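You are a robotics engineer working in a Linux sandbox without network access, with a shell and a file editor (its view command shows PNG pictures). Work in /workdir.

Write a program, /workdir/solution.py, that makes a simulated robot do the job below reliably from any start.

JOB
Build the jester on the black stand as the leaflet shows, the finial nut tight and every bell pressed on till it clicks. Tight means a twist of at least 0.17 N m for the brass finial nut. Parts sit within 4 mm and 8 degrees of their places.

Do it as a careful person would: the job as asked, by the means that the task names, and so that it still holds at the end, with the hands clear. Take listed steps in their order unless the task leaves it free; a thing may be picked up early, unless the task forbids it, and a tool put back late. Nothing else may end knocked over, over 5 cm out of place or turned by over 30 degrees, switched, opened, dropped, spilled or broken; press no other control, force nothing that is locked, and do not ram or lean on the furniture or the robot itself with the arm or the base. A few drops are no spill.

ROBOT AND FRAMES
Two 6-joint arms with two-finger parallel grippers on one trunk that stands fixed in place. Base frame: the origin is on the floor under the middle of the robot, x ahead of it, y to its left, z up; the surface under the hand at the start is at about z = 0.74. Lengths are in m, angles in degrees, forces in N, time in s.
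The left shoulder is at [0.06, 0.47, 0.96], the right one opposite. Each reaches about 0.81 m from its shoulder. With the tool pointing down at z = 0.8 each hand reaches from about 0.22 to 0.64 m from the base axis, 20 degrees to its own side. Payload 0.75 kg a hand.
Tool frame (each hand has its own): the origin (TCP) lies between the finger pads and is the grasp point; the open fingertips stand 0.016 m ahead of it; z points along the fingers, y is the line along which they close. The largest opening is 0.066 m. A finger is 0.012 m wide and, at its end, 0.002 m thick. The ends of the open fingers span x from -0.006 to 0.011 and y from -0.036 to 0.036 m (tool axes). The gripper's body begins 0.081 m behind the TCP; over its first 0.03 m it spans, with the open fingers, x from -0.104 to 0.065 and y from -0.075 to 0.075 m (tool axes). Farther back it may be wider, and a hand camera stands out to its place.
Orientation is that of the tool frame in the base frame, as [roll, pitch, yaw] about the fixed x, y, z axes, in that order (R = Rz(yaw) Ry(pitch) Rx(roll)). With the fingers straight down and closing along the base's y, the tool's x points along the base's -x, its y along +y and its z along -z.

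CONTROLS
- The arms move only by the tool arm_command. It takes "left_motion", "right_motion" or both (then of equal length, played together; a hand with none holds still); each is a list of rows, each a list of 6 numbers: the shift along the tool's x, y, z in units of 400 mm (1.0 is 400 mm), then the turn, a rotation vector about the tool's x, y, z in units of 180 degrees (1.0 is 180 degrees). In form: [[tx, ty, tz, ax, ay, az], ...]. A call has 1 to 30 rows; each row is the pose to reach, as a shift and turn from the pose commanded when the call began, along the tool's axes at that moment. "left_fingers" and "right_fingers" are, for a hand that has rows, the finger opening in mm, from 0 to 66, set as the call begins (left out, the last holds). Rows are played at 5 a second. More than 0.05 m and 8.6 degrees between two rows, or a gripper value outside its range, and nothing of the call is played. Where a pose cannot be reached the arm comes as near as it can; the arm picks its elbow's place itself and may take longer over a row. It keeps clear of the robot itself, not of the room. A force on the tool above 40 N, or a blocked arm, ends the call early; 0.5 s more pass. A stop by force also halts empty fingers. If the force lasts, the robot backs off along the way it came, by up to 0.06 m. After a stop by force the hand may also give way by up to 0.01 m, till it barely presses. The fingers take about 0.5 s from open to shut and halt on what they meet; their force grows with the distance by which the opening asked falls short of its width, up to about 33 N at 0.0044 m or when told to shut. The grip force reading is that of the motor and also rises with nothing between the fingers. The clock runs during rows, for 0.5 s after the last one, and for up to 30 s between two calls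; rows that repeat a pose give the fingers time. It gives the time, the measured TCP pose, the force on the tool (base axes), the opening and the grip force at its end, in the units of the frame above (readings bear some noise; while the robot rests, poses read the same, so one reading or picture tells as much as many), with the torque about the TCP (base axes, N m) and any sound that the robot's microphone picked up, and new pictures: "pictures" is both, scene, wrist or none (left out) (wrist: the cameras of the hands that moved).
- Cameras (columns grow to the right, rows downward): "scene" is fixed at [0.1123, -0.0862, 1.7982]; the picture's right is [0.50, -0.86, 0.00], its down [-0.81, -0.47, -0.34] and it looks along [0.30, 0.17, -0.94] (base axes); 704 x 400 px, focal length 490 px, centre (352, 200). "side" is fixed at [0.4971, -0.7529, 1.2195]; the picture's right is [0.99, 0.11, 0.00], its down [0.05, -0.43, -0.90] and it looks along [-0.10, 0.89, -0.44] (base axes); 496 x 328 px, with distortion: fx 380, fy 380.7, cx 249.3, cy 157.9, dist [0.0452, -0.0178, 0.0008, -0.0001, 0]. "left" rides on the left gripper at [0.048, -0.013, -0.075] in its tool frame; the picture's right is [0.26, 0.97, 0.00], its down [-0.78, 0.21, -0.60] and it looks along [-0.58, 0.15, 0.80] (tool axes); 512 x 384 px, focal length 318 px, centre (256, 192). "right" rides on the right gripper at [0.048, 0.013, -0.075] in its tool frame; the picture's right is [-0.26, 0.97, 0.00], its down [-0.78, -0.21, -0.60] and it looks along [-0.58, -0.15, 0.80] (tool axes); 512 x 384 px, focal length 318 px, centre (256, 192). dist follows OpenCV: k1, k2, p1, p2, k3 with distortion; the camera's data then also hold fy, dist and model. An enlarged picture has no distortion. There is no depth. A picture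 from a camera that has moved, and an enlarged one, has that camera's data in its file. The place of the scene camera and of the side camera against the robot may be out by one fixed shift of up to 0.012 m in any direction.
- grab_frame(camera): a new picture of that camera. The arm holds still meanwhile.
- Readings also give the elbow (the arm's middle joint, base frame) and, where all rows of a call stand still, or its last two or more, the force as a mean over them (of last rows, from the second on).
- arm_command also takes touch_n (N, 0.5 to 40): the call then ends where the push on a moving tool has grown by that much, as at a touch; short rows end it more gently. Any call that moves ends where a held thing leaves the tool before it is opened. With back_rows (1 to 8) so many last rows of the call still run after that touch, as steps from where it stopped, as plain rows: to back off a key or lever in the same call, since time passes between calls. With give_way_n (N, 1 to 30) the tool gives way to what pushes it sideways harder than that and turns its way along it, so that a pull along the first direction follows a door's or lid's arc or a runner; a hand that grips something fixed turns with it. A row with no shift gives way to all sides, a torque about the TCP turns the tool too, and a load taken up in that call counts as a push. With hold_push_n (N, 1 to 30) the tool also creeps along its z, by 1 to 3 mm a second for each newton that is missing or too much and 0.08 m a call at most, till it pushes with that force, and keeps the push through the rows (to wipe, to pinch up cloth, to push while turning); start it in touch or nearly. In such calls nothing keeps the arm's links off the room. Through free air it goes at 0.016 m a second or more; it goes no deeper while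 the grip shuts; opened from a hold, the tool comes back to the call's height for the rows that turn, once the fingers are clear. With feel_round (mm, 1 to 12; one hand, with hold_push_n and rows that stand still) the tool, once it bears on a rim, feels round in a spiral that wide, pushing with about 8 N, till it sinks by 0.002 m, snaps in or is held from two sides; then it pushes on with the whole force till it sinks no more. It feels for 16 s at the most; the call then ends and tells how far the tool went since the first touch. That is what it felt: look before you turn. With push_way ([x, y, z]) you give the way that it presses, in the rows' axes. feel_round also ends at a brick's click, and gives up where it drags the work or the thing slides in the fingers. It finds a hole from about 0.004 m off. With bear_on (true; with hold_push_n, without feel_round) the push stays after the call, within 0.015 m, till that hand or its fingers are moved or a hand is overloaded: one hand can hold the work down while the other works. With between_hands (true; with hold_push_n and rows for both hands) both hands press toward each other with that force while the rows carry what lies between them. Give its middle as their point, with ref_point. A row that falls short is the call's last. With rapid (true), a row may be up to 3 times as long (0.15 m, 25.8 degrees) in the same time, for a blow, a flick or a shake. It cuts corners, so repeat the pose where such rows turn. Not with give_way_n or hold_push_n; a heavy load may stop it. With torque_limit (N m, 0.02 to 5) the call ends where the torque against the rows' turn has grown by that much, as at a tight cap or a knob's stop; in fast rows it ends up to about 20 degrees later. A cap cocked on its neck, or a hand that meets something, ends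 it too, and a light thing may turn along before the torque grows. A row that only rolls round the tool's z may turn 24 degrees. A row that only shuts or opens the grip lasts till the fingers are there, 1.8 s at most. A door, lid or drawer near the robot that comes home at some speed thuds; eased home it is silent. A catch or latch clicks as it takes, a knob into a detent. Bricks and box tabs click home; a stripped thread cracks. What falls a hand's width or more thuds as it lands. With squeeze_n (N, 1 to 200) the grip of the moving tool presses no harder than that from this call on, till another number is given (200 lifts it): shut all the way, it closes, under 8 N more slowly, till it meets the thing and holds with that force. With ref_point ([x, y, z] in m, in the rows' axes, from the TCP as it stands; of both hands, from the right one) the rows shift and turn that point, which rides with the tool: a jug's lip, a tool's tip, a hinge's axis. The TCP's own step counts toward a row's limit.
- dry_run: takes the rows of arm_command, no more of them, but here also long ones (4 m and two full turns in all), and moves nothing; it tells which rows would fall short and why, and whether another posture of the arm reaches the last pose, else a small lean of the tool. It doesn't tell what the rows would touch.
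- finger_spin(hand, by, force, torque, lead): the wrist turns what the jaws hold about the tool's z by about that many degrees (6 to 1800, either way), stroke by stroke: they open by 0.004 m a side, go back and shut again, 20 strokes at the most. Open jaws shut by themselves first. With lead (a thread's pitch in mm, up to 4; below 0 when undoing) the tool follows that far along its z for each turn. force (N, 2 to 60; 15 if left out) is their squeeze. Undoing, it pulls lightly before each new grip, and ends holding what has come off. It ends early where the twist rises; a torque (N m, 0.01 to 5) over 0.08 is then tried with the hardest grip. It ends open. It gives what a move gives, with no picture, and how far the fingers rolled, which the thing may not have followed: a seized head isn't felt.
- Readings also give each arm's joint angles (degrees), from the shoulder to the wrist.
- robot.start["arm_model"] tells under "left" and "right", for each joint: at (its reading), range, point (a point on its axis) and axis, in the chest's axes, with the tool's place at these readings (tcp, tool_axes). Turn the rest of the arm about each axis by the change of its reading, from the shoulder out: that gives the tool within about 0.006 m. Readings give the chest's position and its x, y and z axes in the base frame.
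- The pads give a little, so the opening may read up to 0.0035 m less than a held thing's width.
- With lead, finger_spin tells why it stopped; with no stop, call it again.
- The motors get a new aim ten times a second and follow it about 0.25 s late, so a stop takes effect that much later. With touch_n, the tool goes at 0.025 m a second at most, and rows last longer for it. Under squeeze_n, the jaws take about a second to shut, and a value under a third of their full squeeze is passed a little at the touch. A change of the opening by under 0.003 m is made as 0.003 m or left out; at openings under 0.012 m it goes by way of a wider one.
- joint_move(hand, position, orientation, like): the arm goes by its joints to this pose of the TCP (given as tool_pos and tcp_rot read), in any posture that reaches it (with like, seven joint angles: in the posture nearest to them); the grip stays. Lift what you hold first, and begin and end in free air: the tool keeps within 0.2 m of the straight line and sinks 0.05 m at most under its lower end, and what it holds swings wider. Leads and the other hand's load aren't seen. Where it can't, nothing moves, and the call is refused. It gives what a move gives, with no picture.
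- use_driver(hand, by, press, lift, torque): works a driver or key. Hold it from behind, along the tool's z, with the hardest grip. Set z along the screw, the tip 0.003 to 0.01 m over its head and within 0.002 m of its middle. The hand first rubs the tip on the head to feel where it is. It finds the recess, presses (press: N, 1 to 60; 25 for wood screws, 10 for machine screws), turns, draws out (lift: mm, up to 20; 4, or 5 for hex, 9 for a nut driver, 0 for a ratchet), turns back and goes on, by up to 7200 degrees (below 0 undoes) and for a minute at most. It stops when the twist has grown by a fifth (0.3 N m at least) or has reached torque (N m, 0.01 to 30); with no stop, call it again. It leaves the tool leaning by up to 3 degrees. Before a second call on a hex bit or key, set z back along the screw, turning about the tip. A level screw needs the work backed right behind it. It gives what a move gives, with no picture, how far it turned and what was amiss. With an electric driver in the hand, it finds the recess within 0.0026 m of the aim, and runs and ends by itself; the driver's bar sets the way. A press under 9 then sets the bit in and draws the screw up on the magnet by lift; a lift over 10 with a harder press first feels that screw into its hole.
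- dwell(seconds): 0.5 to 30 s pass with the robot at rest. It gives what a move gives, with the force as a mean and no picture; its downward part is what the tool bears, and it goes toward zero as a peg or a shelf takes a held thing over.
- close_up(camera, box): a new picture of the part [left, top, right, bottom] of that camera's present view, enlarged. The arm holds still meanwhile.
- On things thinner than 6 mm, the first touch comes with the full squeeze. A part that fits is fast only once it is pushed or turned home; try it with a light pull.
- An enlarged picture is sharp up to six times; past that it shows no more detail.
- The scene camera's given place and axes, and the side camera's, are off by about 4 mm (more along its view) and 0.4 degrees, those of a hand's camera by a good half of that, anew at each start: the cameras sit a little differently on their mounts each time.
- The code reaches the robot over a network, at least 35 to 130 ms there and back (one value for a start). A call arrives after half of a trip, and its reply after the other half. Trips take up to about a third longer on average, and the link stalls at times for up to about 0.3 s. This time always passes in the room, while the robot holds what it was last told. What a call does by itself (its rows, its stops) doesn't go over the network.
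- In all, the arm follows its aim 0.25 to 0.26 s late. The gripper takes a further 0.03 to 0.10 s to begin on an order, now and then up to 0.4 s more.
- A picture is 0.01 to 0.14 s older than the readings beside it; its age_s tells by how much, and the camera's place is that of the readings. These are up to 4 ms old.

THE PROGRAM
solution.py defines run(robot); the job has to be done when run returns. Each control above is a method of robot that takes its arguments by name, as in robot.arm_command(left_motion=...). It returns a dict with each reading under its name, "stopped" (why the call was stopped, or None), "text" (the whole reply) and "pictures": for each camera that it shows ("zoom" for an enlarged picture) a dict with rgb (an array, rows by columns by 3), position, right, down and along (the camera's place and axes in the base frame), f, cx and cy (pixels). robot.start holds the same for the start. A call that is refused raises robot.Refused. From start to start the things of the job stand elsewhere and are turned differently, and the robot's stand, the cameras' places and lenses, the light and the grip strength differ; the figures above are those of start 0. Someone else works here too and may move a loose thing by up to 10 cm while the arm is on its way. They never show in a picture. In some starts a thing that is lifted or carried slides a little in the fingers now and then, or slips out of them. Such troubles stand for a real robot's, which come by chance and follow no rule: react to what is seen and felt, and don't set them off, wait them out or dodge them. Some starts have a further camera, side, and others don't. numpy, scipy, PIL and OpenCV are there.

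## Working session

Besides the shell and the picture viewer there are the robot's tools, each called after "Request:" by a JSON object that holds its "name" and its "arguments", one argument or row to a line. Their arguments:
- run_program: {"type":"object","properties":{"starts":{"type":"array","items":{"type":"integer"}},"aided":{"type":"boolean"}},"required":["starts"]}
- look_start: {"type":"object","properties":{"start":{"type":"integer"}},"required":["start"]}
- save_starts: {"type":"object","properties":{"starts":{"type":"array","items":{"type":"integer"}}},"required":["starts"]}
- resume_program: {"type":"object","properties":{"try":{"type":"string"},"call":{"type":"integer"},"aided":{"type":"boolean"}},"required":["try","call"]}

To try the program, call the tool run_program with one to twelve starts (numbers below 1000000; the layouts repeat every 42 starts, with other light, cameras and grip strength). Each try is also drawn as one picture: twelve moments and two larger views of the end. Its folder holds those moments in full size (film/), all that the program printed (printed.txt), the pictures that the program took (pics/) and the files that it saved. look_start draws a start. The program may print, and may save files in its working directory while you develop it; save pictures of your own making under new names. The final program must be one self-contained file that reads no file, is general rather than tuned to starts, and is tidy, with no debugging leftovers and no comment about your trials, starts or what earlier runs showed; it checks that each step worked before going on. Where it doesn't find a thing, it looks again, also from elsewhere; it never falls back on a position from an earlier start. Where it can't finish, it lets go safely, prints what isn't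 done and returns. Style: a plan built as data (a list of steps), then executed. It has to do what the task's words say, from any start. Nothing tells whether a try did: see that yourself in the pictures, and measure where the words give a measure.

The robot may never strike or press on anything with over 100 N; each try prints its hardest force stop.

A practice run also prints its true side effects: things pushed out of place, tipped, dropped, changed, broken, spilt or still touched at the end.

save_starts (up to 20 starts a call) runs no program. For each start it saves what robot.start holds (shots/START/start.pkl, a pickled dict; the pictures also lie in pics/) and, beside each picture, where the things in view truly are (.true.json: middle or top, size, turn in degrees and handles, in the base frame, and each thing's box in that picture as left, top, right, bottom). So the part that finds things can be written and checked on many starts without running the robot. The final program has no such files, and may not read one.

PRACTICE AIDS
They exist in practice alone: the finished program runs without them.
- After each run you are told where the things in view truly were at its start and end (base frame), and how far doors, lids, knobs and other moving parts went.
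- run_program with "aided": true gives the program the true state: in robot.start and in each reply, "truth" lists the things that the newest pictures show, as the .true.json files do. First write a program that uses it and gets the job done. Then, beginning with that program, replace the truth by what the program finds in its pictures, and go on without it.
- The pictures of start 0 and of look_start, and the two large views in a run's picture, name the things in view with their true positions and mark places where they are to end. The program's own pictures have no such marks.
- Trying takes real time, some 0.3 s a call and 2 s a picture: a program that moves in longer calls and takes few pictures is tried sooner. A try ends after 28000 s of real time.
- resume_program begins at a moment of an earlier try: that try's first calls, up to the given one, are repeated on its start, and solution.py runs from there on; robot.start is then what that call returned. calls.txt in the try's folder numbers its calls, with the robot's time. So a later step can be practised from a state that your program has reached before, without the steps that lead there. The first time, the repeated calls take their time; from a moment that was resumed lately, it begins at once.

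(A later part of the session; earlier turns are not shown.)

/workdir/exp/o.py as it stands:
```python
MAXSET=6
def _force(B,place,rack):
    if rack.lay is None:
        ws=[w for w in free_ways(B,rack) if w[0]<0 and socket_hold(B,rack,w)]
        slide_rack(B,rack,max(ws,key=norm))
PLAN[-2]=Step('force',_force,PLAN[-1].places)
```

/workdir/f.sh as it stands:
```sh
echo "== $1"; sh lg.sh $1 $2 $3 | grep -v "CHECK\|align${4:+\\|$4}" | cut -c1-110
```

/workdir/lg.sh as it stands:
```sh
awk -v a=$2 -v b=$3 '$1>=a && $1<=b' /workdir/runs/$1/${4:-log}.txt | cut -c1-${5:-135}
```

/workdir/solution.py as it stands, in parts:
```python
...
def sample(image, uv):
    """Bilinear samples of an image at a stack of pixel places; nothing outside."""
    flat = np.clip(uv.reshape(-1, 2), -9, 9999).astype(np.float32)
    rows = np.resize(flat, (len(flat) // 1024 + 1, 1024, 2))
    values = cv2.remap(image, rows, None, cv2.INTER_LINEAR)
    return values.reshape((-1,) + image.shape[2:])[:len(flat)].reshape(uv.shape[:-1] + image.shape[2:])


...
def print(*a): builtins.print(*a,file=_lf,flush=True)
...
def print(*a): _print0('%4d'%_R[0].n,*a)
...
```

Request:
{"name": "resume_program", "arguments": {
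  "try": "047_start170",
  "call": 1362
}}

```text
start 170: the program ran to its end; ended at 3264 s after 331 calls; force stops 0; side effects: none; picture: runs/051_start170/film.png
truly, at the start (base frame, m): black jester stand middle [0.52, 0.079, 0.827], turned -45.0 degrees; purple ruff middle [0.555, 0.302, 0.757], turned 171.0 degrees; yellow frill middle [0.484, 0.481, 0.755], turned -55.0 degrees; masked jester head middle [0.422, 0.353, 0.777], turned -178.0 degrees; harlequin crown middle [0.431, 0.215, 0.76], turned -70.0 degrees; red horn middle [0.668, -0.056, 0.754], turned 141.0 degrees; green horn middle [0.694, -0.179, 0.751], turned 82.0 degrees; red horn middle [0.66, -0.105, 0.756], turned 42.0 degrees; green horn middle [0.565, -0.415, 0.747], turned -121.0 degrees; brass finial nut middle [0.337, 0.491, 0.757], turned 28.0 degrees; silver bell middle [0.361, 0.051, 0.76], turned 48.0 degrees; gold bell middle [0.462, -0.298, 0.759], turned 2.0 degrees; silver bell middle [0.405, -0.1, 0.76], turned 52.0 degrees; gold bell middle [0.404, -0.282, 0.759], turned 112.0 degrees; silver bell middle [0.47, -0.054, 0.76], turned 141.0 degrees; gold bell middle [0.365, -0.254, 0.759], turned -80.0 degrees
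truly, at the end (base frame, m): black jester stand middle [0.513, 0.081, 0.827], turned -49.0 degrees; purple ruff middle [0.514, 0.08, 0.795], turned -139.0 degrees; yellow frill middle [0.513, 0.08, 0.809], turned -140.0 degrees; masked jester head middle [0.513, 0.08, 0.844], turned -141.0 degrees; harlequin crown middle [0.513, 0.08, 0.883], turned -51.0 degrees; red horn middle [0.481, 0.055, 0.917], turned -141.0 degrees; green horn middle [0.488, 0.112, 0.917], turned 128.0 degrees; red horn middle [0.545, 0.106, 0.917], turned 39.0 degrees; green horn middle [0.539, 0.049, 0.917], turned -51.0 degrees; brass finial nut middle [0.513, 0.081, 0.907], turned 178.0 degrees; silver bell middle [0.51, 0.023, 0.802], turned 12.0 degrees; gold bell middle [0.462, -0.298, 0.759], turned 2.0 degrees; silver bell middle [0.57, 0.077, 0.802], turned 17.0 degrees; gold bell middle [0.404, -0.282, 0.759], turned 112.0 degrees; silver bell middle [0.457, 0.084, 0.802], turned 101.0 degrees; gold bell middle [0.364, -0.254, 0.759], turned -80.0 degrees
```

```bash
cd /workdir; d=$(ls runs | tail -1); sh f.sh $d 1300 2400 | cut -c1-150 | grep  "==\|FIT\|inspect\|take \|relay\|Setback\|drag\|push\|shut\|Done\|Not done\|END\|>>"
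```

```text
== 051_start170
1362 FIT red horn t 2610 real 0
1372    inspect red horn 0.64 [688.3 -63.0 747.7] moved 0.3 tilt 90 #1
1372   drag rack [-53.0 53.0 0.0]
1383     push [-0.0 -0.0 -5.0] [-0.4 -0.7 -2.0] F [7.8 4.7 14.5]
1395    dragged [-59.4 50.9 -0.1 -0.1 -0.3 -0.4] #4
1408     push [-0.0 -0.0 -1.5] [0.5 0.3 -1.4] F [0.0 -0.6 4.2]
1428    inspect red horn 0.64 [693.2 -66.8 747.3] moved 6.2 tilt 90 #7
1428   relay
1428   take right red horn cost 2.4 w 8/14 lean 45 tilt 23 [0.6 1.9 -12.7]
1443    shut w 7.2 [0.5 -0.0 1.2]
1465    inspect red horn 0.71 [411.0 3.3 756.3] moved 2.3 tilt 90 #11
1473   take right red horn cost 0.8 w 17/27 lean 2 tilt 1 [0.3 -1.0 9.8]
1489    shut w 16.9 [0.7 -0.0 2.6]
1495   take left red horn cost 0.6 w 13/22 lean 93 tilt 72 [21.8 0.1 38.2]
1507    shut w 13.0 [0.1 -0.0 -0.5]
1559 FIT green horn t 3014 real 297
1569    inspect green horn 0.57 [706.3 -185.1 750.9] moved 2.3 tilt 87 #28
1569   relay
1569   take right green horn cost 1.1 w 17/22 lean 41 tilt 21 [2.2 -1.9 18.7]
1579    shut w 16.6 [1.2 0.0 1.7]
1600    inspect green horn 0.66 [414.1 2.0 756.5] moved 1.9 tilt 90 #32
1608   take left green horn cost 0.8 w 14/24 lean 34 tilt 3 [15.7 -0.2 34.4]
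1619    shut w 14.6 [1.4 -0.0 0.3]
1663 Done: stand the horns in the crown
1663 Done: force
1663   drag rack [59.3 -50.4 0.0]
1675     push [-0.0 -0.0 -5.0] [-0.4 -0.6 -2.5] F [-2.4 -1.2 9.2]
1687    dragged [55.4 -48.9 -0.2 0.0 -0.2 -1.1] #47
1687 Done: leave the rack where it stood
1693 END real 479 cpu 54
```

Request:
{"name": "resume_program", "arguments": {
  "try": "047_start64",
  "call": 1457
}}

```text
start 64: the program ran to its end; ended at 3452 s after 437 calls; force stops 0; side effects: none; picture: runs/052_start64/film.png
truly, at the start (base frame, m): black jester stand middle [0.48, 0.071, 0.827], turned 89.0 degrees; purple ruff middle [0.552, 0.337, 0.757], turned -43.0 degrees; yellow frill middle [0.472, 0.454, 0.755], turned -78.0 degrees; masked jester head middle [0.368, 0.514, 0.777], turned 6.0 degrees; harlequin crown middle [0.396, 0.297, 0.76], turned 169.0 degrees; red horn middle [0.691, -0.138, 0.748], turned 73.0 degrees; green horn middle [0.638, 0.032, 0.756], turned 79.0 degrees; red horn middle [0.646, -0.065, 0.756], turned 150.0 degrees; green horn middle [0.661, -0.218, 0.756], turned -23.0 degrees; brass finial nut middle [0.349, 0.446, 0.762], turned -168.0 degrees; silver bell middle [0.378, -0.257, 0.76], turned -73.0 degrees; gold bell middle [0.377, 0.138, 0.759], turned -68.0 degrees; silver bell middle [0.351, -0.009, 0.76], turned -162.0 degrees; gold bell middle [0.463, -0.258, 0.759], turned 175.0 degrees; silver bell middle [0.526, -0.267, 0.76], turned 78.0 degrees; gold bell middle [0.456, -0.195, 0.759], turned 144.0 degrees
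truly, at the end (base frame, m): black jester stand middle [0.474, 0.069, 0.827], turned 90.0 degrees; purple ruff middle [0.474, 0.069, 0.795], turned -90.0 degrees; yellow frill middle [0.473, 0.069, 0.809], turned 179.0 degrees; masked jester head middle [0.474, 0.069, 0.844], turned -91.0 degrees; harlequin crown middle [0.474, 0.069, 0.883], turned 88.0 degrees; red horn middle [0.472, 0.028, 0.917], turned -92.0 degrees; green horn middle [0.433, 0.07, 0.917], turned 178.0 degrees; red horn middle [0.475, 0.11, 0.917], turned 88.0 degrees; green horn middle [0.515, 0.067, 0.917], turned -2.0 degrees; brass finial nut middle [0.474, 0.069, 0.907], turned 52.0 degrees; silver bell middle [0.514, 0.028, 0.802], turned -151.0 degrees; gold bell middle [0.377, 0.138, 0.759], turned -68.0 degrees; silver bell middle [0.434, 0.109, 0.802], turned -91.0 degrees; gold bell middle [0.463, -0.258, 0.759], turned 175.0 degrees; silver bell middle [0.433, 0.029, 0.802], turned 120.0 degrees; gold bell middle [0.456, -0.195, 0.759], turned 144.0 degrees
```

```bash
cd /workdir; d=$(ls runs | tail -1); sh f.sh $d 0 3400 | cut -c1-150 | grep  "==\|FIT\|inspect\|take \|relay\|Setback\|drag\|seat\|push\|shut\|Done\|Not done\|END\|>>\|rror"
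```

```text
== 052_start64
1463 FIT red horn t 2595 real 1842
1483    sight_seat red horn 0.60 [-0.0 0.2 7.1 3.6 2.0 0.9] #4
1491    inspect red horn 0.58 [472.3 24.8 923.1] moved 0.2 tilt 4 #5
1499   take left red horn cost 0.4 w 14/23 lean 29 tilt 18 [15.8 0.2 33.9]
1511    shut w 14.3 [-0.4 0.0 0.6]
1556    sight_seat red horn 0.63 [-0.3 0.3 0.4 2.6 -0.4 0.5] #17
1557 FIT red horn t 2765 real 1972
1575    inspect red horn 0.71 [646.4 -56.6 756.5] moved 10.1 tilt 90 #20
1575   drag rack [-30.0 0.0 0.0]
1589     push [-0.0 -0.0 -5.0] [-0.3 -0.3 -2.3] F [4.7 3.0 7.8]
1601    dragged [-29.3 -2.2 -0.1 -0.1 -0.5 -0.5] #23
1601   relay
1601   take right red horn cost 2.2 w 8/14 lean 37 tilt 23 [0.6 1.9 -12.1]
1615    shut w 7.5 [-0.2 0.0 0.9]
1635    inspect red horn 0.68 [393.3 -80.6 756.3] moved 1.6 tilt 90 #27
1645   take left red horn cost 0.6 w 16/26 lean 23 tilt 2 [5.2 -0.1 23.3]
1657    shut w 16.3 [-0.8 0.0 -0.1]
1698    sight_seat red horn 0.50 [-0.9 0.8 1.3 -1.8 -1.0 -1.9] #39
1699 FIT green horn t 3038 real 2158
1708    inspect green horn 0.70 [637.3 30.6 757.0] moved 0.9 tilt 92 #41
1708   relay
1708 Setback: neither hand can get hold of the green horn
1712 FIT green horn t 3069 real 2188
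1720    inspect green horn 0.70 [637.6 30.6 756.8] moved 0.3 tilt 92 #43
1720   relay
1720 Setback: neither hand can get hold of the green horn
1724 FIT green horn t 3097 real 2215
1732    inspect green horn 0.72 [637.7 30.6 756.7] moved 0.2 tilt 92 #45
1732   relay
1732   take left green horn cost 7.0 w 17/38 lean 44 tilt 18 [2.5 3.5 6.9]
1747    shut w 15.6 [1.3 -0.0 -0.1]
1768    inspect green horn 0.64 [395.4 -81.4 756.2] moved 1.6 tilt 90 #49
1780   take right green horn cost 0.8 w 17/27 lean 9 tilt 1 [0.3 -0.6 9.9]
1796    shut w 17.0 [0.6 -0.0 0.4]
1802   take left green horn cost 0.7 w 13/22 lean 70 tilt 69 [21.8 -0.0 38.6]
1812    shut w 12.9 [3.3 -0.0 0.1]
1859    sight_seat green horn 0.51 [-0.6 0.1 -2.0 -0.8 -1.9 2.2] #65
1860 Done: stand the horns in the crown
1860 Done: force
1860   drag rack [29.5 2.0 0.0]
1876     push [-0.0 -0.0 -5.0] [-0.3 0.3 -1.7] F [2.9 2.0 12.3]
1888    dragged [26.6 3.9 0.1 -0.1 0.1 -1.0] #68
1888 Done: leave the rack where it stood
1894 END real 2487 cpu 111
```

```bash
cd /workdir && echo 'MAXSET=14' > exp/o.py && cat src/?_*.py > solution.py && wc -l solution.py && python3 -c "import ast;ast.parse(open('solution.py').read())" && awk 'length>120' solution.py | wc -l && cat b.sh && cat mk.sh && ls
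```

```text
2814 solution.py
14
cd /workdir; cat src/?_*.py exp/dev0.py "$@" > solution.py && python3 -c "import ast;ast.parse(open('solution.py').read())"
for n in "$@"; do timeout 560 python3 mock.py runs/036_start$n/ck_006?.pkl > m$n.txt 2>&1; done
ar.sh
arms.txt
b.sh
e1.py
e2.py
e3.py
e39.py
e39b.py
e39c.py
e4.py
e5.py
e50.py
e51.py
ed.py
exp
f.sh
facelib.py
last.sh
lastpics.py
lg.sh
lib.py
log.txt
m0.py
m0.txt
m1.py
m1.txt
m2.py
m2.txt
m3.py
m3.txt
m4.py
m4.txt
m5.py
m5.txt
m6.py
m6.txt
m7.py
m7.txt
m8.py
m8.txt
mk.sh
mock.py
mont.py
o1.txt
o2.txt
old
p1.py
p2.py
p3.py
p4.py
p5.py
p6.py
p7.py
pics
plot.py
q1.py
q10.py
q11.py
q12.py
q13.py
q14.py
q15.py
q16.py
q17.py
q18.py
q19.py
q2.py
q20.py
q21.py
q22.py
q23.py
q24.py
q25.py
q26.py
q27.py
q28.py
q29.py
q3.py
q30.py
q31.py
q32.py
q4.py
q40.py
q41.py
q42.py
q43.py
q44.py
q45.py
q46.py
q47.py
q48.py
q49.py
q5.py
q50.py
q51.py
q52.py
q53.py
q54.py
q55.py
q6.py
q7.py
q8.py
q9.py
r1.py
r2.py
r3.py
r4.py
runs
s1.py
s2.py
s3.py
s4.py
s5.py
s6.py
shots
solution.py
src
src_033
src_037
src_038
src_039
src_040
src_042
src_043
src_045
src_046
src_047
start0
sum.sh
t1.py
u1.py
u3.py
u4.py
u5.py
u6.py
v
xs.py
xs.sh
```

```bash
cd /workdir && cat src/k_hands.py
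```

```text
# ---------------------------------------------------------------- taking, passing and setting down

PINCH = FINGERTIP - 4 * MM * Z
EXACT = 0.05 * MM


def glance_at(bench, arm, thing, least):
    """The pose of a thing before the fingers, if so much of it shows where it is supposed."""
    kind = thing.kind
    picture = bench.shoot(arm, thing.middle, kind.shape.radius + 8 * MM)
    metres, degrees = (1.5 * MM, 2.5) if bench.other(arm).held else ([1.5 * MM, 1.5 * MM, 0.3 * MM], [0.7, 0.7, 1.5])
    seen = bench.refit(thing, free(metres, degrees, about=thing.middle - origin(thing.pose)), [picture])
    if seen.share < least * kind.clarity:
        raise Setback('the %s has moved' % kind.name)
    return seen.pose


def reach_for(bench, arm, thing, grasp):
    """Brings the fingers to a thing, looking on the way whether it is still there; returns its pose."""
    bench.make_way_for(arm)
    arm.fingers(grasp.opening)
    bench.travel(arm, arm.chain.joints(backed(thing.pose @ grasp.frame, STAND_OFF)))
    bench.sight_grid(arm)
    pose = glance_at(bench, arm, thing, 0.33 if bench.setbacks else 0.45)
    tool = pose @ grasp.frame
    arm.glide(backed(tool, 0.03))
    arm.settle(backed(tool, 0.02), tool[:3, 2], within=0.6 * MM)
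    glance_at(bench, arm, thing, 0.25 / (1 + bench.setbacks))
    arm.glide(tool, 3 * MM)
    if norm(carry(arm.pose, FINGERTIP) - carry(tool, FINGERTIP)) > 4 * MM:
        raise Setback('the fingers do not get round the %s' % thing.kind.name)
    return pose


def close_on(bench, arm, thing, grasp, squeeze=200):
    pose = reach_for(bench, arm, thing, grasp)
    arm.fingers(0, 7, squeeze_n=squeeze)
    if arm.width < 0.8 * grasp.width - 3 * MM:
        raise Setback('the fingers missed the %s' % thing.kind.name)
    grip = inverse(arm.pose) @ pose
    arm.held, arm.grip = thing, shift(-carry(grip @ grasp.frame, PINCH)[1] * Y) @ grip


def slit_poses(arm, picture):
    """For places along the fingers, the pose of the held bell that lays the slits in its top on dark lines."""
    bell, pose = arm.held.kind, arm.pose @ arm.grip
    centre, radius = carry(pose, bell.shape.middle), bell.grasps.width[0] / 2
    sight = origin(picture.pose) - centre
    pixels = MM * picture.focal / norm(sight)
    light = np.log(cv2.GaussianBlur(picture.rgb.mean(2), (0, 0), 0.15 * pixels) + 8)
    disc = cv2.getStructuringElement(cv2.MORPH_ELLIPSE, (2 * int(0.9 * pixels) + 1,) * 2)
    lines = cv2.GaussianBlur(ramp(cv2.morphologyEx(light, cv2.MORPH_BLACKHAT, disc), 0.15, 0.6), (0, 0), 0.25 * pixels)
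    pitch, roll, yaw = lattice(range(-150, 151, 5), range(-24, 25, 6), range(-42, 43, 6)).T * DEG
    turns = turn(arm.pose[:3, 1], pitch) @ turn(arm.pose[:3, 0], roll) @ frame(rotvec_of(pose)) @ turn(Z, yaw)
    spokes = swing(turns, swing(tool_axes(*lattice(range(0, 360, 90), range(4, 56, 7)).T * DEG), -Z))
    facing = ramp(spokes @ unit(sight), 0.2, 0.5)
    for middle in centre + np.outer(np.r_[0:-13:-1.5, 1.5, 3] * MM, arm.pose[:3, 2]):
        marks = dot(sample(lines, picture.project(middle + radius * spokes)) - 0.2, facing) + np.cos(pitch) - roll ** 2
        yield shift(middle) @ turns[marks.argmax()] @ shift(-bell.shape.middle)


def slipped_poses(arm):
    """The held thing's supposed pose, and those after the turns and slides that it may make between the fingers."""
    wide = arm.held.kind.lean > 90
    turns = lattice([0, -20, 20], [0, -20, 20, -40, 40], [0, -22, 22]) if wide else np.outer([0, -12, 12], Y)
    slides = shift(np.outer(np.arange(6, 31, 6) * MM, -Z))
    return np.r_[arm.pose @ frame(turns * DEG, PINCH) @ shift(-PINCH), slides @ arm.pose] @ arm.grip


def fit_grip(bench, arm, pictures):
    """Finds out from pictures how the held thing sits in the fingers."""
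    thing, kind = arm.held, arm.held.kind
    if arm.is_empty:
        raise Setback('the %s has left the fingers' % kind.name)
    poses = list(slit_poses(arm, pictures[0])) if kind in BELLS else slipped_poses(arm)
    freedom = free([MM, 0.4 * MM, MM], [2, 3, 2], arm.pose, swing(arm.pose, PINCH - origin(arm.grip)))
    seen = bench.refit(thing, freedom, pictures, poses[:1], SLIT_BELLS.get(kind))
    if kind in BELLS or seen.share < 0.9 * kind.clarity:
        other = bench.refit(thing, freedom * (1 if kind in BELLS else 3), pictures, poses, SLIT_BELLS.get(kind))
        seen = seen.or_else(other, 1.25)
    if seen.share < 0.45 * kind.clarity:
        raise Setback('the %s is not made out in the fingers' % kind.name)
    thing.pose, arm.grip = seen.pose, inverse(arm.pose) @ seen.pose


def check_grip(bench, arm):
    """Looks at the held thing; returns the picture."""
    picture = bench.shoot(arm, arm.held.middle, min(arm.held.kind.shape.radius + 12 * MM, 0.055))
    picture.slack = EXACT
    fit_grip(bench, arm, [picture])
    return picture


def draw_out(bench, arm, rack):
    """Draws a horn upright out of the loose rack; where that comes along, it goes back and tries at a slight lean."""
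    horn, start = arm.held, arm.pose

    def look():
        check_grip(bench, arm)
        seen = bench.refit(rack, free(2.5 * MM, 1.5, about=tenon - origin(rack.pose)), [bench.shoot(arm)])
        return carry(seen.pose @ inverse(rack.pose), tenon)[2] if seen.share > 0.4 * RACK.clarity else np.nan

    def go(height):
        arm.glide(frame(lean, tenon + height * Z) @ upright @ inverse(arm.grip), 2 * MM)

    tenon = carry(horn.pose, -TENON / 2 * MM * Z)
    rest, leans = look(), itertools.cycle(np.r_[[0 * Z], np.c_[ring_of(2.5 * DEG, 4), [0] * 4]])
    tenon, upright = carry(horn.pose, -TENON / 2 * MM * Z), turn(Z, azimuth(horn.pose[:3, 0])) @ shift(TENON / 2 * MM * Z)
    lean, drawn = next(leans), 0.
    for _ in range(10):
        go(drawn + 8 * MM)
        if look() > rest + 3 * MM:
            lean = next(leans)
            go(max(drawn - 2 * MM, 0))
        drawn = horn.pose[2, 3] - tenon[2] - TENON / 2 * MM
        if drawn > (TENON + 2) * MM:
            return follow_rack(bench, rack, [bench.shoot(arm)])
    arm.glide(start, 2 * MM)
    let_go(arm)
    raise Setback('the %s sticks in the rack' % horn.kind.name)


def lift_off(bench, arm):
    """Takes the held thing straight up till it is free."""
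    thing, end = arm.held, shift(lift_for(bench, arm.held) * Z) @ arm.pose
    for rack in bench.those(RACK) * (thing.kind in HORNS):
        if (abs(carry(inverse(rack.pose) @ thing.pose, -TENON * MM * Z)) < [0.015, 0.1, 0.02]).all():
            draw_out(bench, arm, rack)
    arm.glide(end)


def pick_up(bench, arm, thing, grasp, squeeze=200):
    thing.lay = thing.pose
    close_on(bench, arm, thing, grasp, squeeze)
    lift_off(bench, arm)
    arm.fingers(0, 2, squeeze_n=200)
    check_grip(bench, arm)
    if (carry(arm.grip @ grasp.frame, PINCH) - PINCH)[2] > 10 * MM:
        arm.slide(carry((thing.lay - thing.pose) @ grasp.frame, PINCH) * Z, 2 * MM)
        let_go(arm)
        raise Setback('the %s slides out of the fingers' % thing.kind.name)


def lift_for(bench, thing):
    """How far a thing has to go straight up to be free."""
    post = carry(bench.those(STAND)[0].pose, POST_TOP * MM * Z) - origin(thing.pose)
    return max(LIFT, post[2] + 0.015) if norm(post[:2]) < 10 * MM else LIFT


def let_go(arm):
    arm.held = None
    arm.fingers(arm.width + 10 * MM)
    arm.glide(backed(arm.pose, STAND_OFF), 4 * MM)


def set_down(bench, arm, puts=None):
    """Sets the held thing down where it will be easy to take again, for these puts if any are given."""
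    thing = arm.held
    for poses in resting_poses(bench, arm, [arm, puts.arm] if puts and thing.kind not in HORNS else bench.arms):
        holds = Holds(bench, arm, thing, present_grasp(arm), poses, LIFT)
        if holds.best(0)[0] < np.inf:
            holds.strains += puts.handiness(bench, thing, poses)[:, None] if puts else 0
            pose = holds.best(0)[1]
            tool = pose @ inverse(arm.grip)
            with contextlib.suppress(NoWay):
                bench.make_way_for(arm)
                bench.travel(arm, arm.chain.joints(shift(LIFT * Z) @ tool))
                arm.settle(shift(8 * MM * Z) @ tool, -Z, within=1.5 * MM)
                arm.glide(shift(-1.5 * MM * Z) @ tool, 2 * MM)
                return let_go(arm)
    raise Setback('there is no way to set the %s down' % thing.kind.name)


def hand_over(bench, giver, puts):
    thing, taker = giver.held, puts.arm
    cost, pose, grasp = Meeting(bench, thing, present_grasp(giver), puts).best(0)
    if cost == np.inf:
        raise Setback('the %s cannot be passed on as it is held' % thing.kind.name)
    bench.travel(giver, giver.chain.joints(pose @ inverse(giver.grip)))
    check_grip(bench, giver)
    close_on(bench, taker, thing, grasp)
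    let_go(giver)
    check_grip(bench, taker)
    bench.park(giver)


def easiest_pick(bench, thing):
    """The cost, the grasp and the arm for just getting hold of a thing, be it awkwardly."""
    return cheapest((*best_grasp(Holds(bench, arm, thing, grasps, thing.pose, lift_for(bench, thing))), arm)
                    for arm in bench.arms for grasps in (thing.kind.grasps, thing.kind.makeshifts))


def relay(bench, thing, puts=None):
    """Moves a thing to a handier place on the mat."""
    cost, grasp, arm = easiest_pick(bench, thing)
    if cost == np.inf:
        raise Setback('neither hand can get hold of the %s' % thing.kind.name)
    pick_up(bench, arm, thing, grasp, 12)
    set_down(bench, arm, puts)


def clear_neighbours(bench, thing):
    """Sees how the horns next to a thing lie, and moves those away that are much easier to take."""
    skin = cKDTree(carry(thing.pose, thing.kind.shape.skin))
    near = [other for other in bench.things if other.kind in HORNS and other is not thing and not other.host
            and skin.query(carry(other.pose, other.kind.shape.skin))[0].min() < 0.015]
    for other in near:
        inspect(bench, other)
    for other in near:
        if easiest_pick(bench, other)[0] + 3 < easiest_pick(bench, thing)[0]:
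            relay(bench, other)
            inspect(bench, thing)


def free_ways(bench, rack):
    """Shifts to all sides that take the rack over the free mat."""
    skin = carry(rack.pose, RACK.shape.skin)
    others = cKDTree(np.concatenate([carry(pose, shape.skin) for shape, pose in bench.bodies(rack)]))

    def is_free(way):
        distances = others.query(skin + way, distance_upper_bound=5 * MM)[0]
        return distances.min() == np.inf and bench.on_mat(rack.middle + way, 0.04)

    for side in np.c_[ring_of(0.015, 16), [0] * 16]:
        yield from list(itertools.takewhile(is_free, np.outer(range(1, 9), side)))[1:-1][-1:]


def socket_hold(bench, rack, way):
    """How the nearer hand can keep its fingertips in the rack all along a way; None if it cannot."""
    arm, poses = bench.nearest_arm(rack.middle), shift(np.outer([0, 0.5, 1], way)) @ rack.pose
    return best_grasp(*[Holds(bench, arm, rack, RACK.grasps, pose, LIFT) for pose in poses])[1]


def sweep(arm, way, push):
    """Moves the fingertips along a level way, bearing down so hard, and lifts them."""
    arm.exert(arm.q, FINGERTIP, np.outer([0.5, 1, 1], -push * Z))
    arm.play(arm.led(arm.line(shift(way) @ arm.pose, 24), arm.load(FINGERTIP, push * (unit(way) / 2 - Z))))
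    arm.ease()
    arm.slide(LIFT * Z, 3 * MM)


def slide_rack(bench, rack, way):
    """Slides the empty rack along by its sockets, and sees how far it has followed."""
    arm, hold = bench.nearest_arm(rack.middle), socket_hold(bench, rack, way)
    if not hold:
        raise Setback('the fingers cannot get at the rack')
    start = reach_for(bench, arm, rack, hold)
    rack.lay = start if rack.lay is None else rack.lay
    sweep(arm, way, 10)
    rack.pose, poses = shift(way) @ start, shift(np.outer(np.linspace(0, 1.2, 13), way)) @ start
    rack.pose = bench.refit(rack, free([5 * MM, 5 * MM, 0], [0, 0, 5]), bench.views(arm, rack)[0], poses).pose


def best_nudge(bench, horn):
    """The least cost of taking a horn, with the hold and the way if its tenon is first to leave the mat's edge."""
    arm, pose, options = bench.nearest_arm(horn.middle), horn.pose, [(easiest_pick(bench, horn)[0], None, None)]
    tools = tool_axes(*lattice(range(0, 360, 10), range(0, 56, 5), [0, 180]).T * DEG) @ shift(-FINGERTIP)
    tenon = np.r_[carry(pose, -11 * MM * Z)[:2], MAT_Z + 5 * MM]
    for way in np.outer([0.014, -0.014], unit(np.cross(pose[:3, 2], Z))):
        holds = Grasps(inverse(pose) @ shift(tenon - way) @ tools, *np.zeros((3, len(tools))))
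        beside_mat = bench.on_mat(tenon - way) and not bench.on_mat(tenon)
        hold = beside_mat and best_grasp(Holds(bench, arm, horn, holds, pose, LIFT))[1]
        if hold:
            horn.pose = shift(way) @ pose
            options.append((easiest_pick(bench, horn)[0] + DETOUR, hold, 1.4 * way))
            horn.pose = pose
    return cheapest(options)


def clear_rack(bench, horn):
    """Slides the rack aside if that makes a horn much easier to take."""
    for rack in bench.those(RACK):
        pose, options = rack.pose, [(best_nudge(bench, horn)[0], None)]
        for way in list(free_ways(bench, rack)):
            if socket_hold(bench, rack, way):
                rack.pose = shift(way) @ pose
                options.append((best_nudge(bench, horn)[0] + 2 + 10 * norm(way), way))
                rack.pose = pose
        if cheapest(options)[1] is not None:
            slide_rack(bench, rack, cheapest(options)[1])


def make_handier(bench, thing, puts):
    """Moves an awkwardly lying thing, and before that what is in the way of taking it."""
    clear_neighbours(bench, thing)
    if thing.kind in HORNS and easiest_pick(bench, thing)[0] > 1.5 * DETOUR + bench.setbacks:
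        clear_rack(bench, thing)
        _, hold, way = best_nudge(bench, thing)
        if hold:
            arm = bench.nearest_arm(thing.middle)
            reach_for(bench, arm, thing, hold)
            return sweep(arm, way, 3)
    relay(bench, thing, puts)


def fetch(bench, thing, place, host):
    """Gets a thing into a hand that can seat it, by way of the other hand or the mat if need be; returns that arm."""
    kind = thing.kind
    for detour in DETOUR * np.array([1, 3, 20, 20]):
        inspect(bench, thing)
        picks = {arm: Holds(bench, arm, thing, kind.grasps, thing.pose, lift_for(bench, thing)) for arm in bench.arms}
        puts = {arm: place.holds(bench, arm, thing, kind.grasps, host) for arm in bench.arms}
        put_cost, _, fitter = cheapest((*best_grasp(puts[arm]), arm) for arm in bench.arms)
        if put_cost == np.inf:
            raise Setback('neither hand can bring the %s to its place' % kind.name)
        ways = [(*best_grasp(picks[arm], puts[arm]), arm, arm) for arm in bench.arms]
        if kind in HORNS and cheapest(ways)[0] > DETOUR:
            ways += [(*best_grasp(picks[giver], Meeting(bench, thing, kind.grasps, puts[taker]), patience=50), giver, taker)
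                     for giver, taker in itertools.permutations(bench.arms) if picks[giver].costs.min() < np.inf]
        cost, grasp, picker, arm = cheapest(ways)
        if cost < DETOUR or cost < easiest_pick(bench, thing)[0] + put_cost + detour:
            sight_host(bench, arm, host, place.mouth)
            pick_up(bench, picker, thing, grasp)
            if picker is not arm:
                hand_over(bench, picker, puts[arm])
            return arm
        make_handier(bench, thing, puts[fitter])
    raise Setback('the %s does not come to lie handily' % kind.name)
```

```bash
cd /workdir && cat src/n_plan.py
```

```text
# ---------------------------------------------------------------- the plan

@dataclass
class Place:
    """A seat for a kind of thing in its host's frame; entry: the height over it at which the two first meet."""
    kind: Kind
    host: Kind
    seat: np.ndarray
    entry: float
    fasten: object = slide_home

    @property
    def tip(self):
        """The point of the thing that meets its host first."""
        return -TENON * MM * Z * (self.kind in HORNS)

    @property
    def mouth(self):
        """The point of the host that the tip meets."""
        return carry(self.seat, self.tip + self.entry * Z)

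    @property
    def rise(self):
        return self.entry + 0.018

    @property
    def turns(self):
        return self.seat @ spins(max(self.kind.symmetry, STAND.symmetry * (self.host is STAND)))

    @property
    def slant(self):
        """The sideways share of the push on a bell, which keeps its host from tipping."""
        return -unit(self.mouth)[2] * unit(self.mouth) * [1, 1, 0] * (self.kind in BELLS)

    def holds(self, bench, arm, thing, grasps, host):
        return Holds(bench, arm, thing, grasps, host.pose @ self.turns, self.rise, swing(host.pose, self.slant))


@dataclass
class Step:
    words: str
    action: object
    places: list


def on_post(kind, height):
    return [Place(kind, STAND, shift(height * MM * Z), (POST_TOP - height) * MM)]


def loose(bench, kind, place):
    """A loose thing of a kind: the one that is at the place already, or else the handiest."""
    if bench.misses(kind):
        look_for(bench, kind)
    return min((thing for thing in bench.those(kind) if not thing.host), key=lambda thing: (
        norm(origin(thing.pose) - place) > 0.015,
        thing.tries + norm(thing.middle - bench.nearest_arm(thing.middle).chain.shoulder)))


def measure_stand(bench):
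    """Finds out how the square post is turned."""
    stand = loose(bench, STAND, origin(bench.mat))
    try:
        sight_host(bench, bench.nearest_arm(stand.middle), stand, 0.14 * Z)
    except Setback:
        bench.forget(stand)
        raise


def clear_space(bench, place, stand):
    """Moves aside the small things that the ruff would cover, unless that proves too hard."""
    def is_covered(thing):
        skin = carry(inverse(stand.pose) @ thing.pose, thing.kind.shape.skin)
        return thing.kind.lean > 90 and norm(skin[:, :2], axis=1).min() < place.kind.shape.radius + 8 * MM

    for thing in list(filter(is_covered, bench.things)) * (bench.setbacks < 4):
        inspect(bench, thing)
        if is_covered(thing):
            relay(bench, thing)


def is_filled(bench, place, host):
    """Whether a place has its thing. One that was lost over it may be home, or stuck there and to be taken again."""
    thing = Thing(place.kind, host.pose @ place.seat, host, place.seat)
    if any(other.host and norm(other.middle - thing.middle) < 0.015 for other in bench.those(place.kind)):
        return True
    losses = sum(norm(origin(phantom.pose - thing.pose)[:2]) < 0.04 for phantom in bench.lost(place.kind))
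    if not losses or not bench.misses(place.kind):
        return False
    arm = bench.nearest_arm(thing.middle)
    bench.things.append(thing)
    try:
        sight_host(bench, arm, host, place.mouth)
        near, home = sight_seat(bench, arm, thing, host, place.seat)
    finally:
        bench.things.remove(thing)
    fast = home and place.kind not in BELLS
    if home or near and losses < 3:
        bench.things.append(Thing(place.kind, thing.pose, host if fast else None, place.seat))
    return fast


def fit_one(bench, place, host):
    """Fetches one thing, fastens it in its place and makes sure that it is there."""
    if is_filled(bench, place, host):
        return
    thing = loose(bench, place.kind, origin(host.pose @ place.seat))
    thing.tries += 1
    arm = fetch(bench, thing, place, host)
    guide = Guide(bench, arm, place, host)
    guide.line_up()
    try:
        place.fasten(guide)
    finally:
        if thing.kind in BELLS and bench.clicked:
            arm.held, thing.host, thing.pose = None, host, guide.seat
    arm.ease()
    let_go(arm)
    if not thing.host and not all(sight_seat(bench, arm, thing, host, place.seat)):
        raise Setback('the %s is not in its place' % thing.kind.name)
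    thing.host, thing.seat = host, place.seat


def read_face(bench, place, head):
    """Sees which way the face looks, as the horns' colours go by that."""
    arm = bench.nearest_arm(head.middle)
    if bench.setbacks:
        find_stand(bench, arm)
    else:
        follow_face(bench, arm, head)


def put_back(bench, place, rack):
    """Slides the rack to where it stood, if it has been slid away."""
    def is_away():
        return rack.lay is not None and norm(origin(rack.lay - rack.pose)) > 0.02

    if is_away():
        slide_rack(bench, rack, origin(rack.lay - rack.pose))
    if is_away():
        raise Setback('the rack is not back in its place')


PLAN = [
    Step('clear the space round the stand', clear_space, on_post(RUFF, 38)),
    Step('put the ruff on the post', fit_one, on_post(RUFF, 38)),
    Step('press the silver bells on the ruff', fit_one,
         [Place(SILVER_BELL, RUFF, shift(at * MM), PIN_LENGTH * MM, click_on) for at in RUFF_PINS]),
    Step('put the frill on the post', fit_one, on_post(FRILL, 54)),
    Step('put the head on the post', fit_one, on_post(HEAD, 67)),
    Step('put the crown on the post', fit_one, on_post(CROWN, 123)),
    Step('set the nut on the thread', fit_one, [Place(NUT, CROWN, shift(28 * MM * Z), 5 * MM, set_on_thread)]),
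    Step('screw the nut tight', screw_tight, [Place(NUT, CROWN, shift(22 * MM * Z), 6 * MM)]),
    Step('see which way the face looks', read_face, [Place(CROWN, HEAD, shift(56 * MM * Z), 0)]),
    Step('stand the horns in the crown', fit_one,
         [Place(kind, CROWN, spin @ shift(CROWN_HOLE * MM), TENON * MM) for kind, spin in zip(HORNS * 2, spins(4))]),
    Step('press the gold bells on the horns', fit_one,
         [Place(GOLD_BELL, horn, shift(HORN_PIN * MM), PIN_LENGTH * MM, click_on) for horn in HORNS]),
    Step('leave the rack where it stood', put_back, [Place(RACK, RACK, np.eye(4), 0)]),
]


def free_hands(bench):
    """After a setback: backs off, and sets down what is still held."""
    for arm in sorted(bench.arms, key=lambda arm: bool(arm.held)):
        arm.fingers(0 if arm.held else None)
        if arm.held and arm.is_empty:
            bench.forget(arm.held)
            arm.held = None
        if arm.held:
            lift_off(bench, arm)
            with contextlib.suppress(Setback):
                check_grip(bench, arm)
            set_down(bench, arm)
        elif Room(bench, arm).clearance(arm.q, arm.width) < 0.012:
            let_go(arm)
        arm.take_aim()


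def stand_back(bench):
    free_hands(bench)
    for arm in bench.arms:
        bench.park(arm)


def persist(bench, action, *arguments, tries=12):
    """Does something, starting afresh with free hands after each setback; tells whether it got done."""
    for bench.setbacks in range(tries):
        try:
            if bench.setbacks:
                free_hands(bench)
            action(bench, *arguments)
            return True
        except (Setback, bench.robot.Refused) as setback:
            print('Setback:', setback)
    return False


def carry_out(bench, step):
    """Fills a step's places, the farthest first, as the nearer things would be in the way."""
    shoulder = bench.nearest_arm(bench.those(STAND)[0].middle).chain.shoulder
    jobs = [(place, host) for place in step.places for host in bench.those(place.host)]
    jobs.sort(key=lambda job: -norm(origin(job[1].pose @ job[0].seat) - shoulder))
    return all(persist(bench, step.action, *job) for job in jobs)


def run(robot):
    bench, to_do = Bench(robot), list(PLAN)
    if persist(bench, survey, tries=2) and persist(bench, measure_stand):
        while to_do and carry_out(bench, to_do[0]):
            print('Done:', to_do.pop(0).words)
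    persist(bench, stand_back, tries=3)
    for step in to_do:
        print('Not done:', step.words)
```

```bash
cd /workdir && awk 'length>120 {print FILENAME": "FNR": "length}' src/?_*.py; python3 - <<'E'
import ast,re,collections
s=open('solution.py').read()
t=ast.parse(s)
names=collections.Counter()
for n in ast.walk(t):
    if isinstance(n,ast.Name) and isinstance(n.ctx,ast.Load): names[n.id]+=1
    if isinstance(n,ast.Attribute) and isinstance(n.ctx,ast.Load): names[n.attr]+=1
for n in ast.walk(t):
    if isinstance(n,(ast.FunctionDef,ast.ClassDef)) and not names[n.name] and not n.name.startswith('__'): print('unused def',n.name)
    if isinstance(n,ast.Name) and isinstance(n.ctx,ast.Store) and not names[n.id] and n.id!='_': print('unused name',n.id,n.lineno)
    if isinstance(n,ast.Attribute) and isinstance(n.ctx,ast.Store) and not names[n.attr]: print('unused attr',n.attr,n.lineno)
    if isinstance(n,(ast.Import,ast.ImportFrom)):
        for a in n.names:
            if not names[(a.asname or a.name).split('.')[0]]: print('unused import',a.name)
for f in ast.walk(t):
    if isinstance(f,ast.FunctionDef):
        loads={n.id for n in ast.walk(f) if isinstance(n,ast.Name) and isinstance(n.ctx,ast.Load)}
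        for n in ast.walk(f):
            if isinstance(n,ast.Name) and isinstance(n.ctx,ast.Store) and n.id not in loads and n.id!='_': print('local unused',f.name,n.id)
        for a in f.args.args:
            if a.arg not in loads and a.arg!='self': print('arg unused',f.name,a.arg)
E
grep -n -i -E "open\(|pickle|imwrite|truth|trial|start [0-9]|debug|TODO" solution.py; (sh mk.sh 3; tail -5 m3.txt)
```

```text
src/b_shapes.py: 139: 124
src/b_shapes.py: 144: 125
src/b_shapes.py: 149: 121
src/c_chain.py: 118: 122
src/d_picture.py: 91: 121
src/g_bench.py: 49: 121
src/g_bench.py: 245: 123
src/h_search.py: 168: 121
src/i_handling.py: 140: 121
src/i_handling.py: 159: 121
src/j_survey.py: 97: 124
src/k_hands.py: 110: 122
src/k_hands.py: 310: 124
src/l_fitting.py: 196: 121
arg unused read_face place
arg unused put_back place
900:                trials = step[:size] + np.r_[[0 * state], draws] * scale
901:                marks = sum(v.support(trials @ s[:, :size].T, span * scale / 4) for v, s in zip(views, slopes))
902:                step[:size] = trials[np.argmax((marks + 1e-9) * np.exp(-0.01 * (trials ** 2).sum(1)))]
1489:            trials = poses[:, None] @ moves
1490:            results = marks(trials)
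1491:            poses = trials[range(len(poses)), results.argmax(1)]
  l gold bell lean 15 put lean 15 cross 0.00 leeway 46 witness az -93 el 21 d 0.21
  l gold bell lean 3 put lean 8 cross 0.00 leeway 37 witness az -98 el 15 d 0.16Done: press the gold bells on the horns
Done: leave the rack where it stood

calls 1287 199s
```

```bash
cd /workdir && cat src/?_*.py > solution.py && python3 -c "
import random
r=random.SystemRandom()
L=r.sample(range(42),12)
s=[l+42*r.randrange(5,2000) for l in L]
print(s,L)"
```

```text
[16568, 29039, 48160, 9863, 36270, 22840, 27394, 59906, 38568, 37389, 1656, 63307] [20, 17, 28, 35, 24, 34, 10, 14, 12, 9, 18, 13]
```

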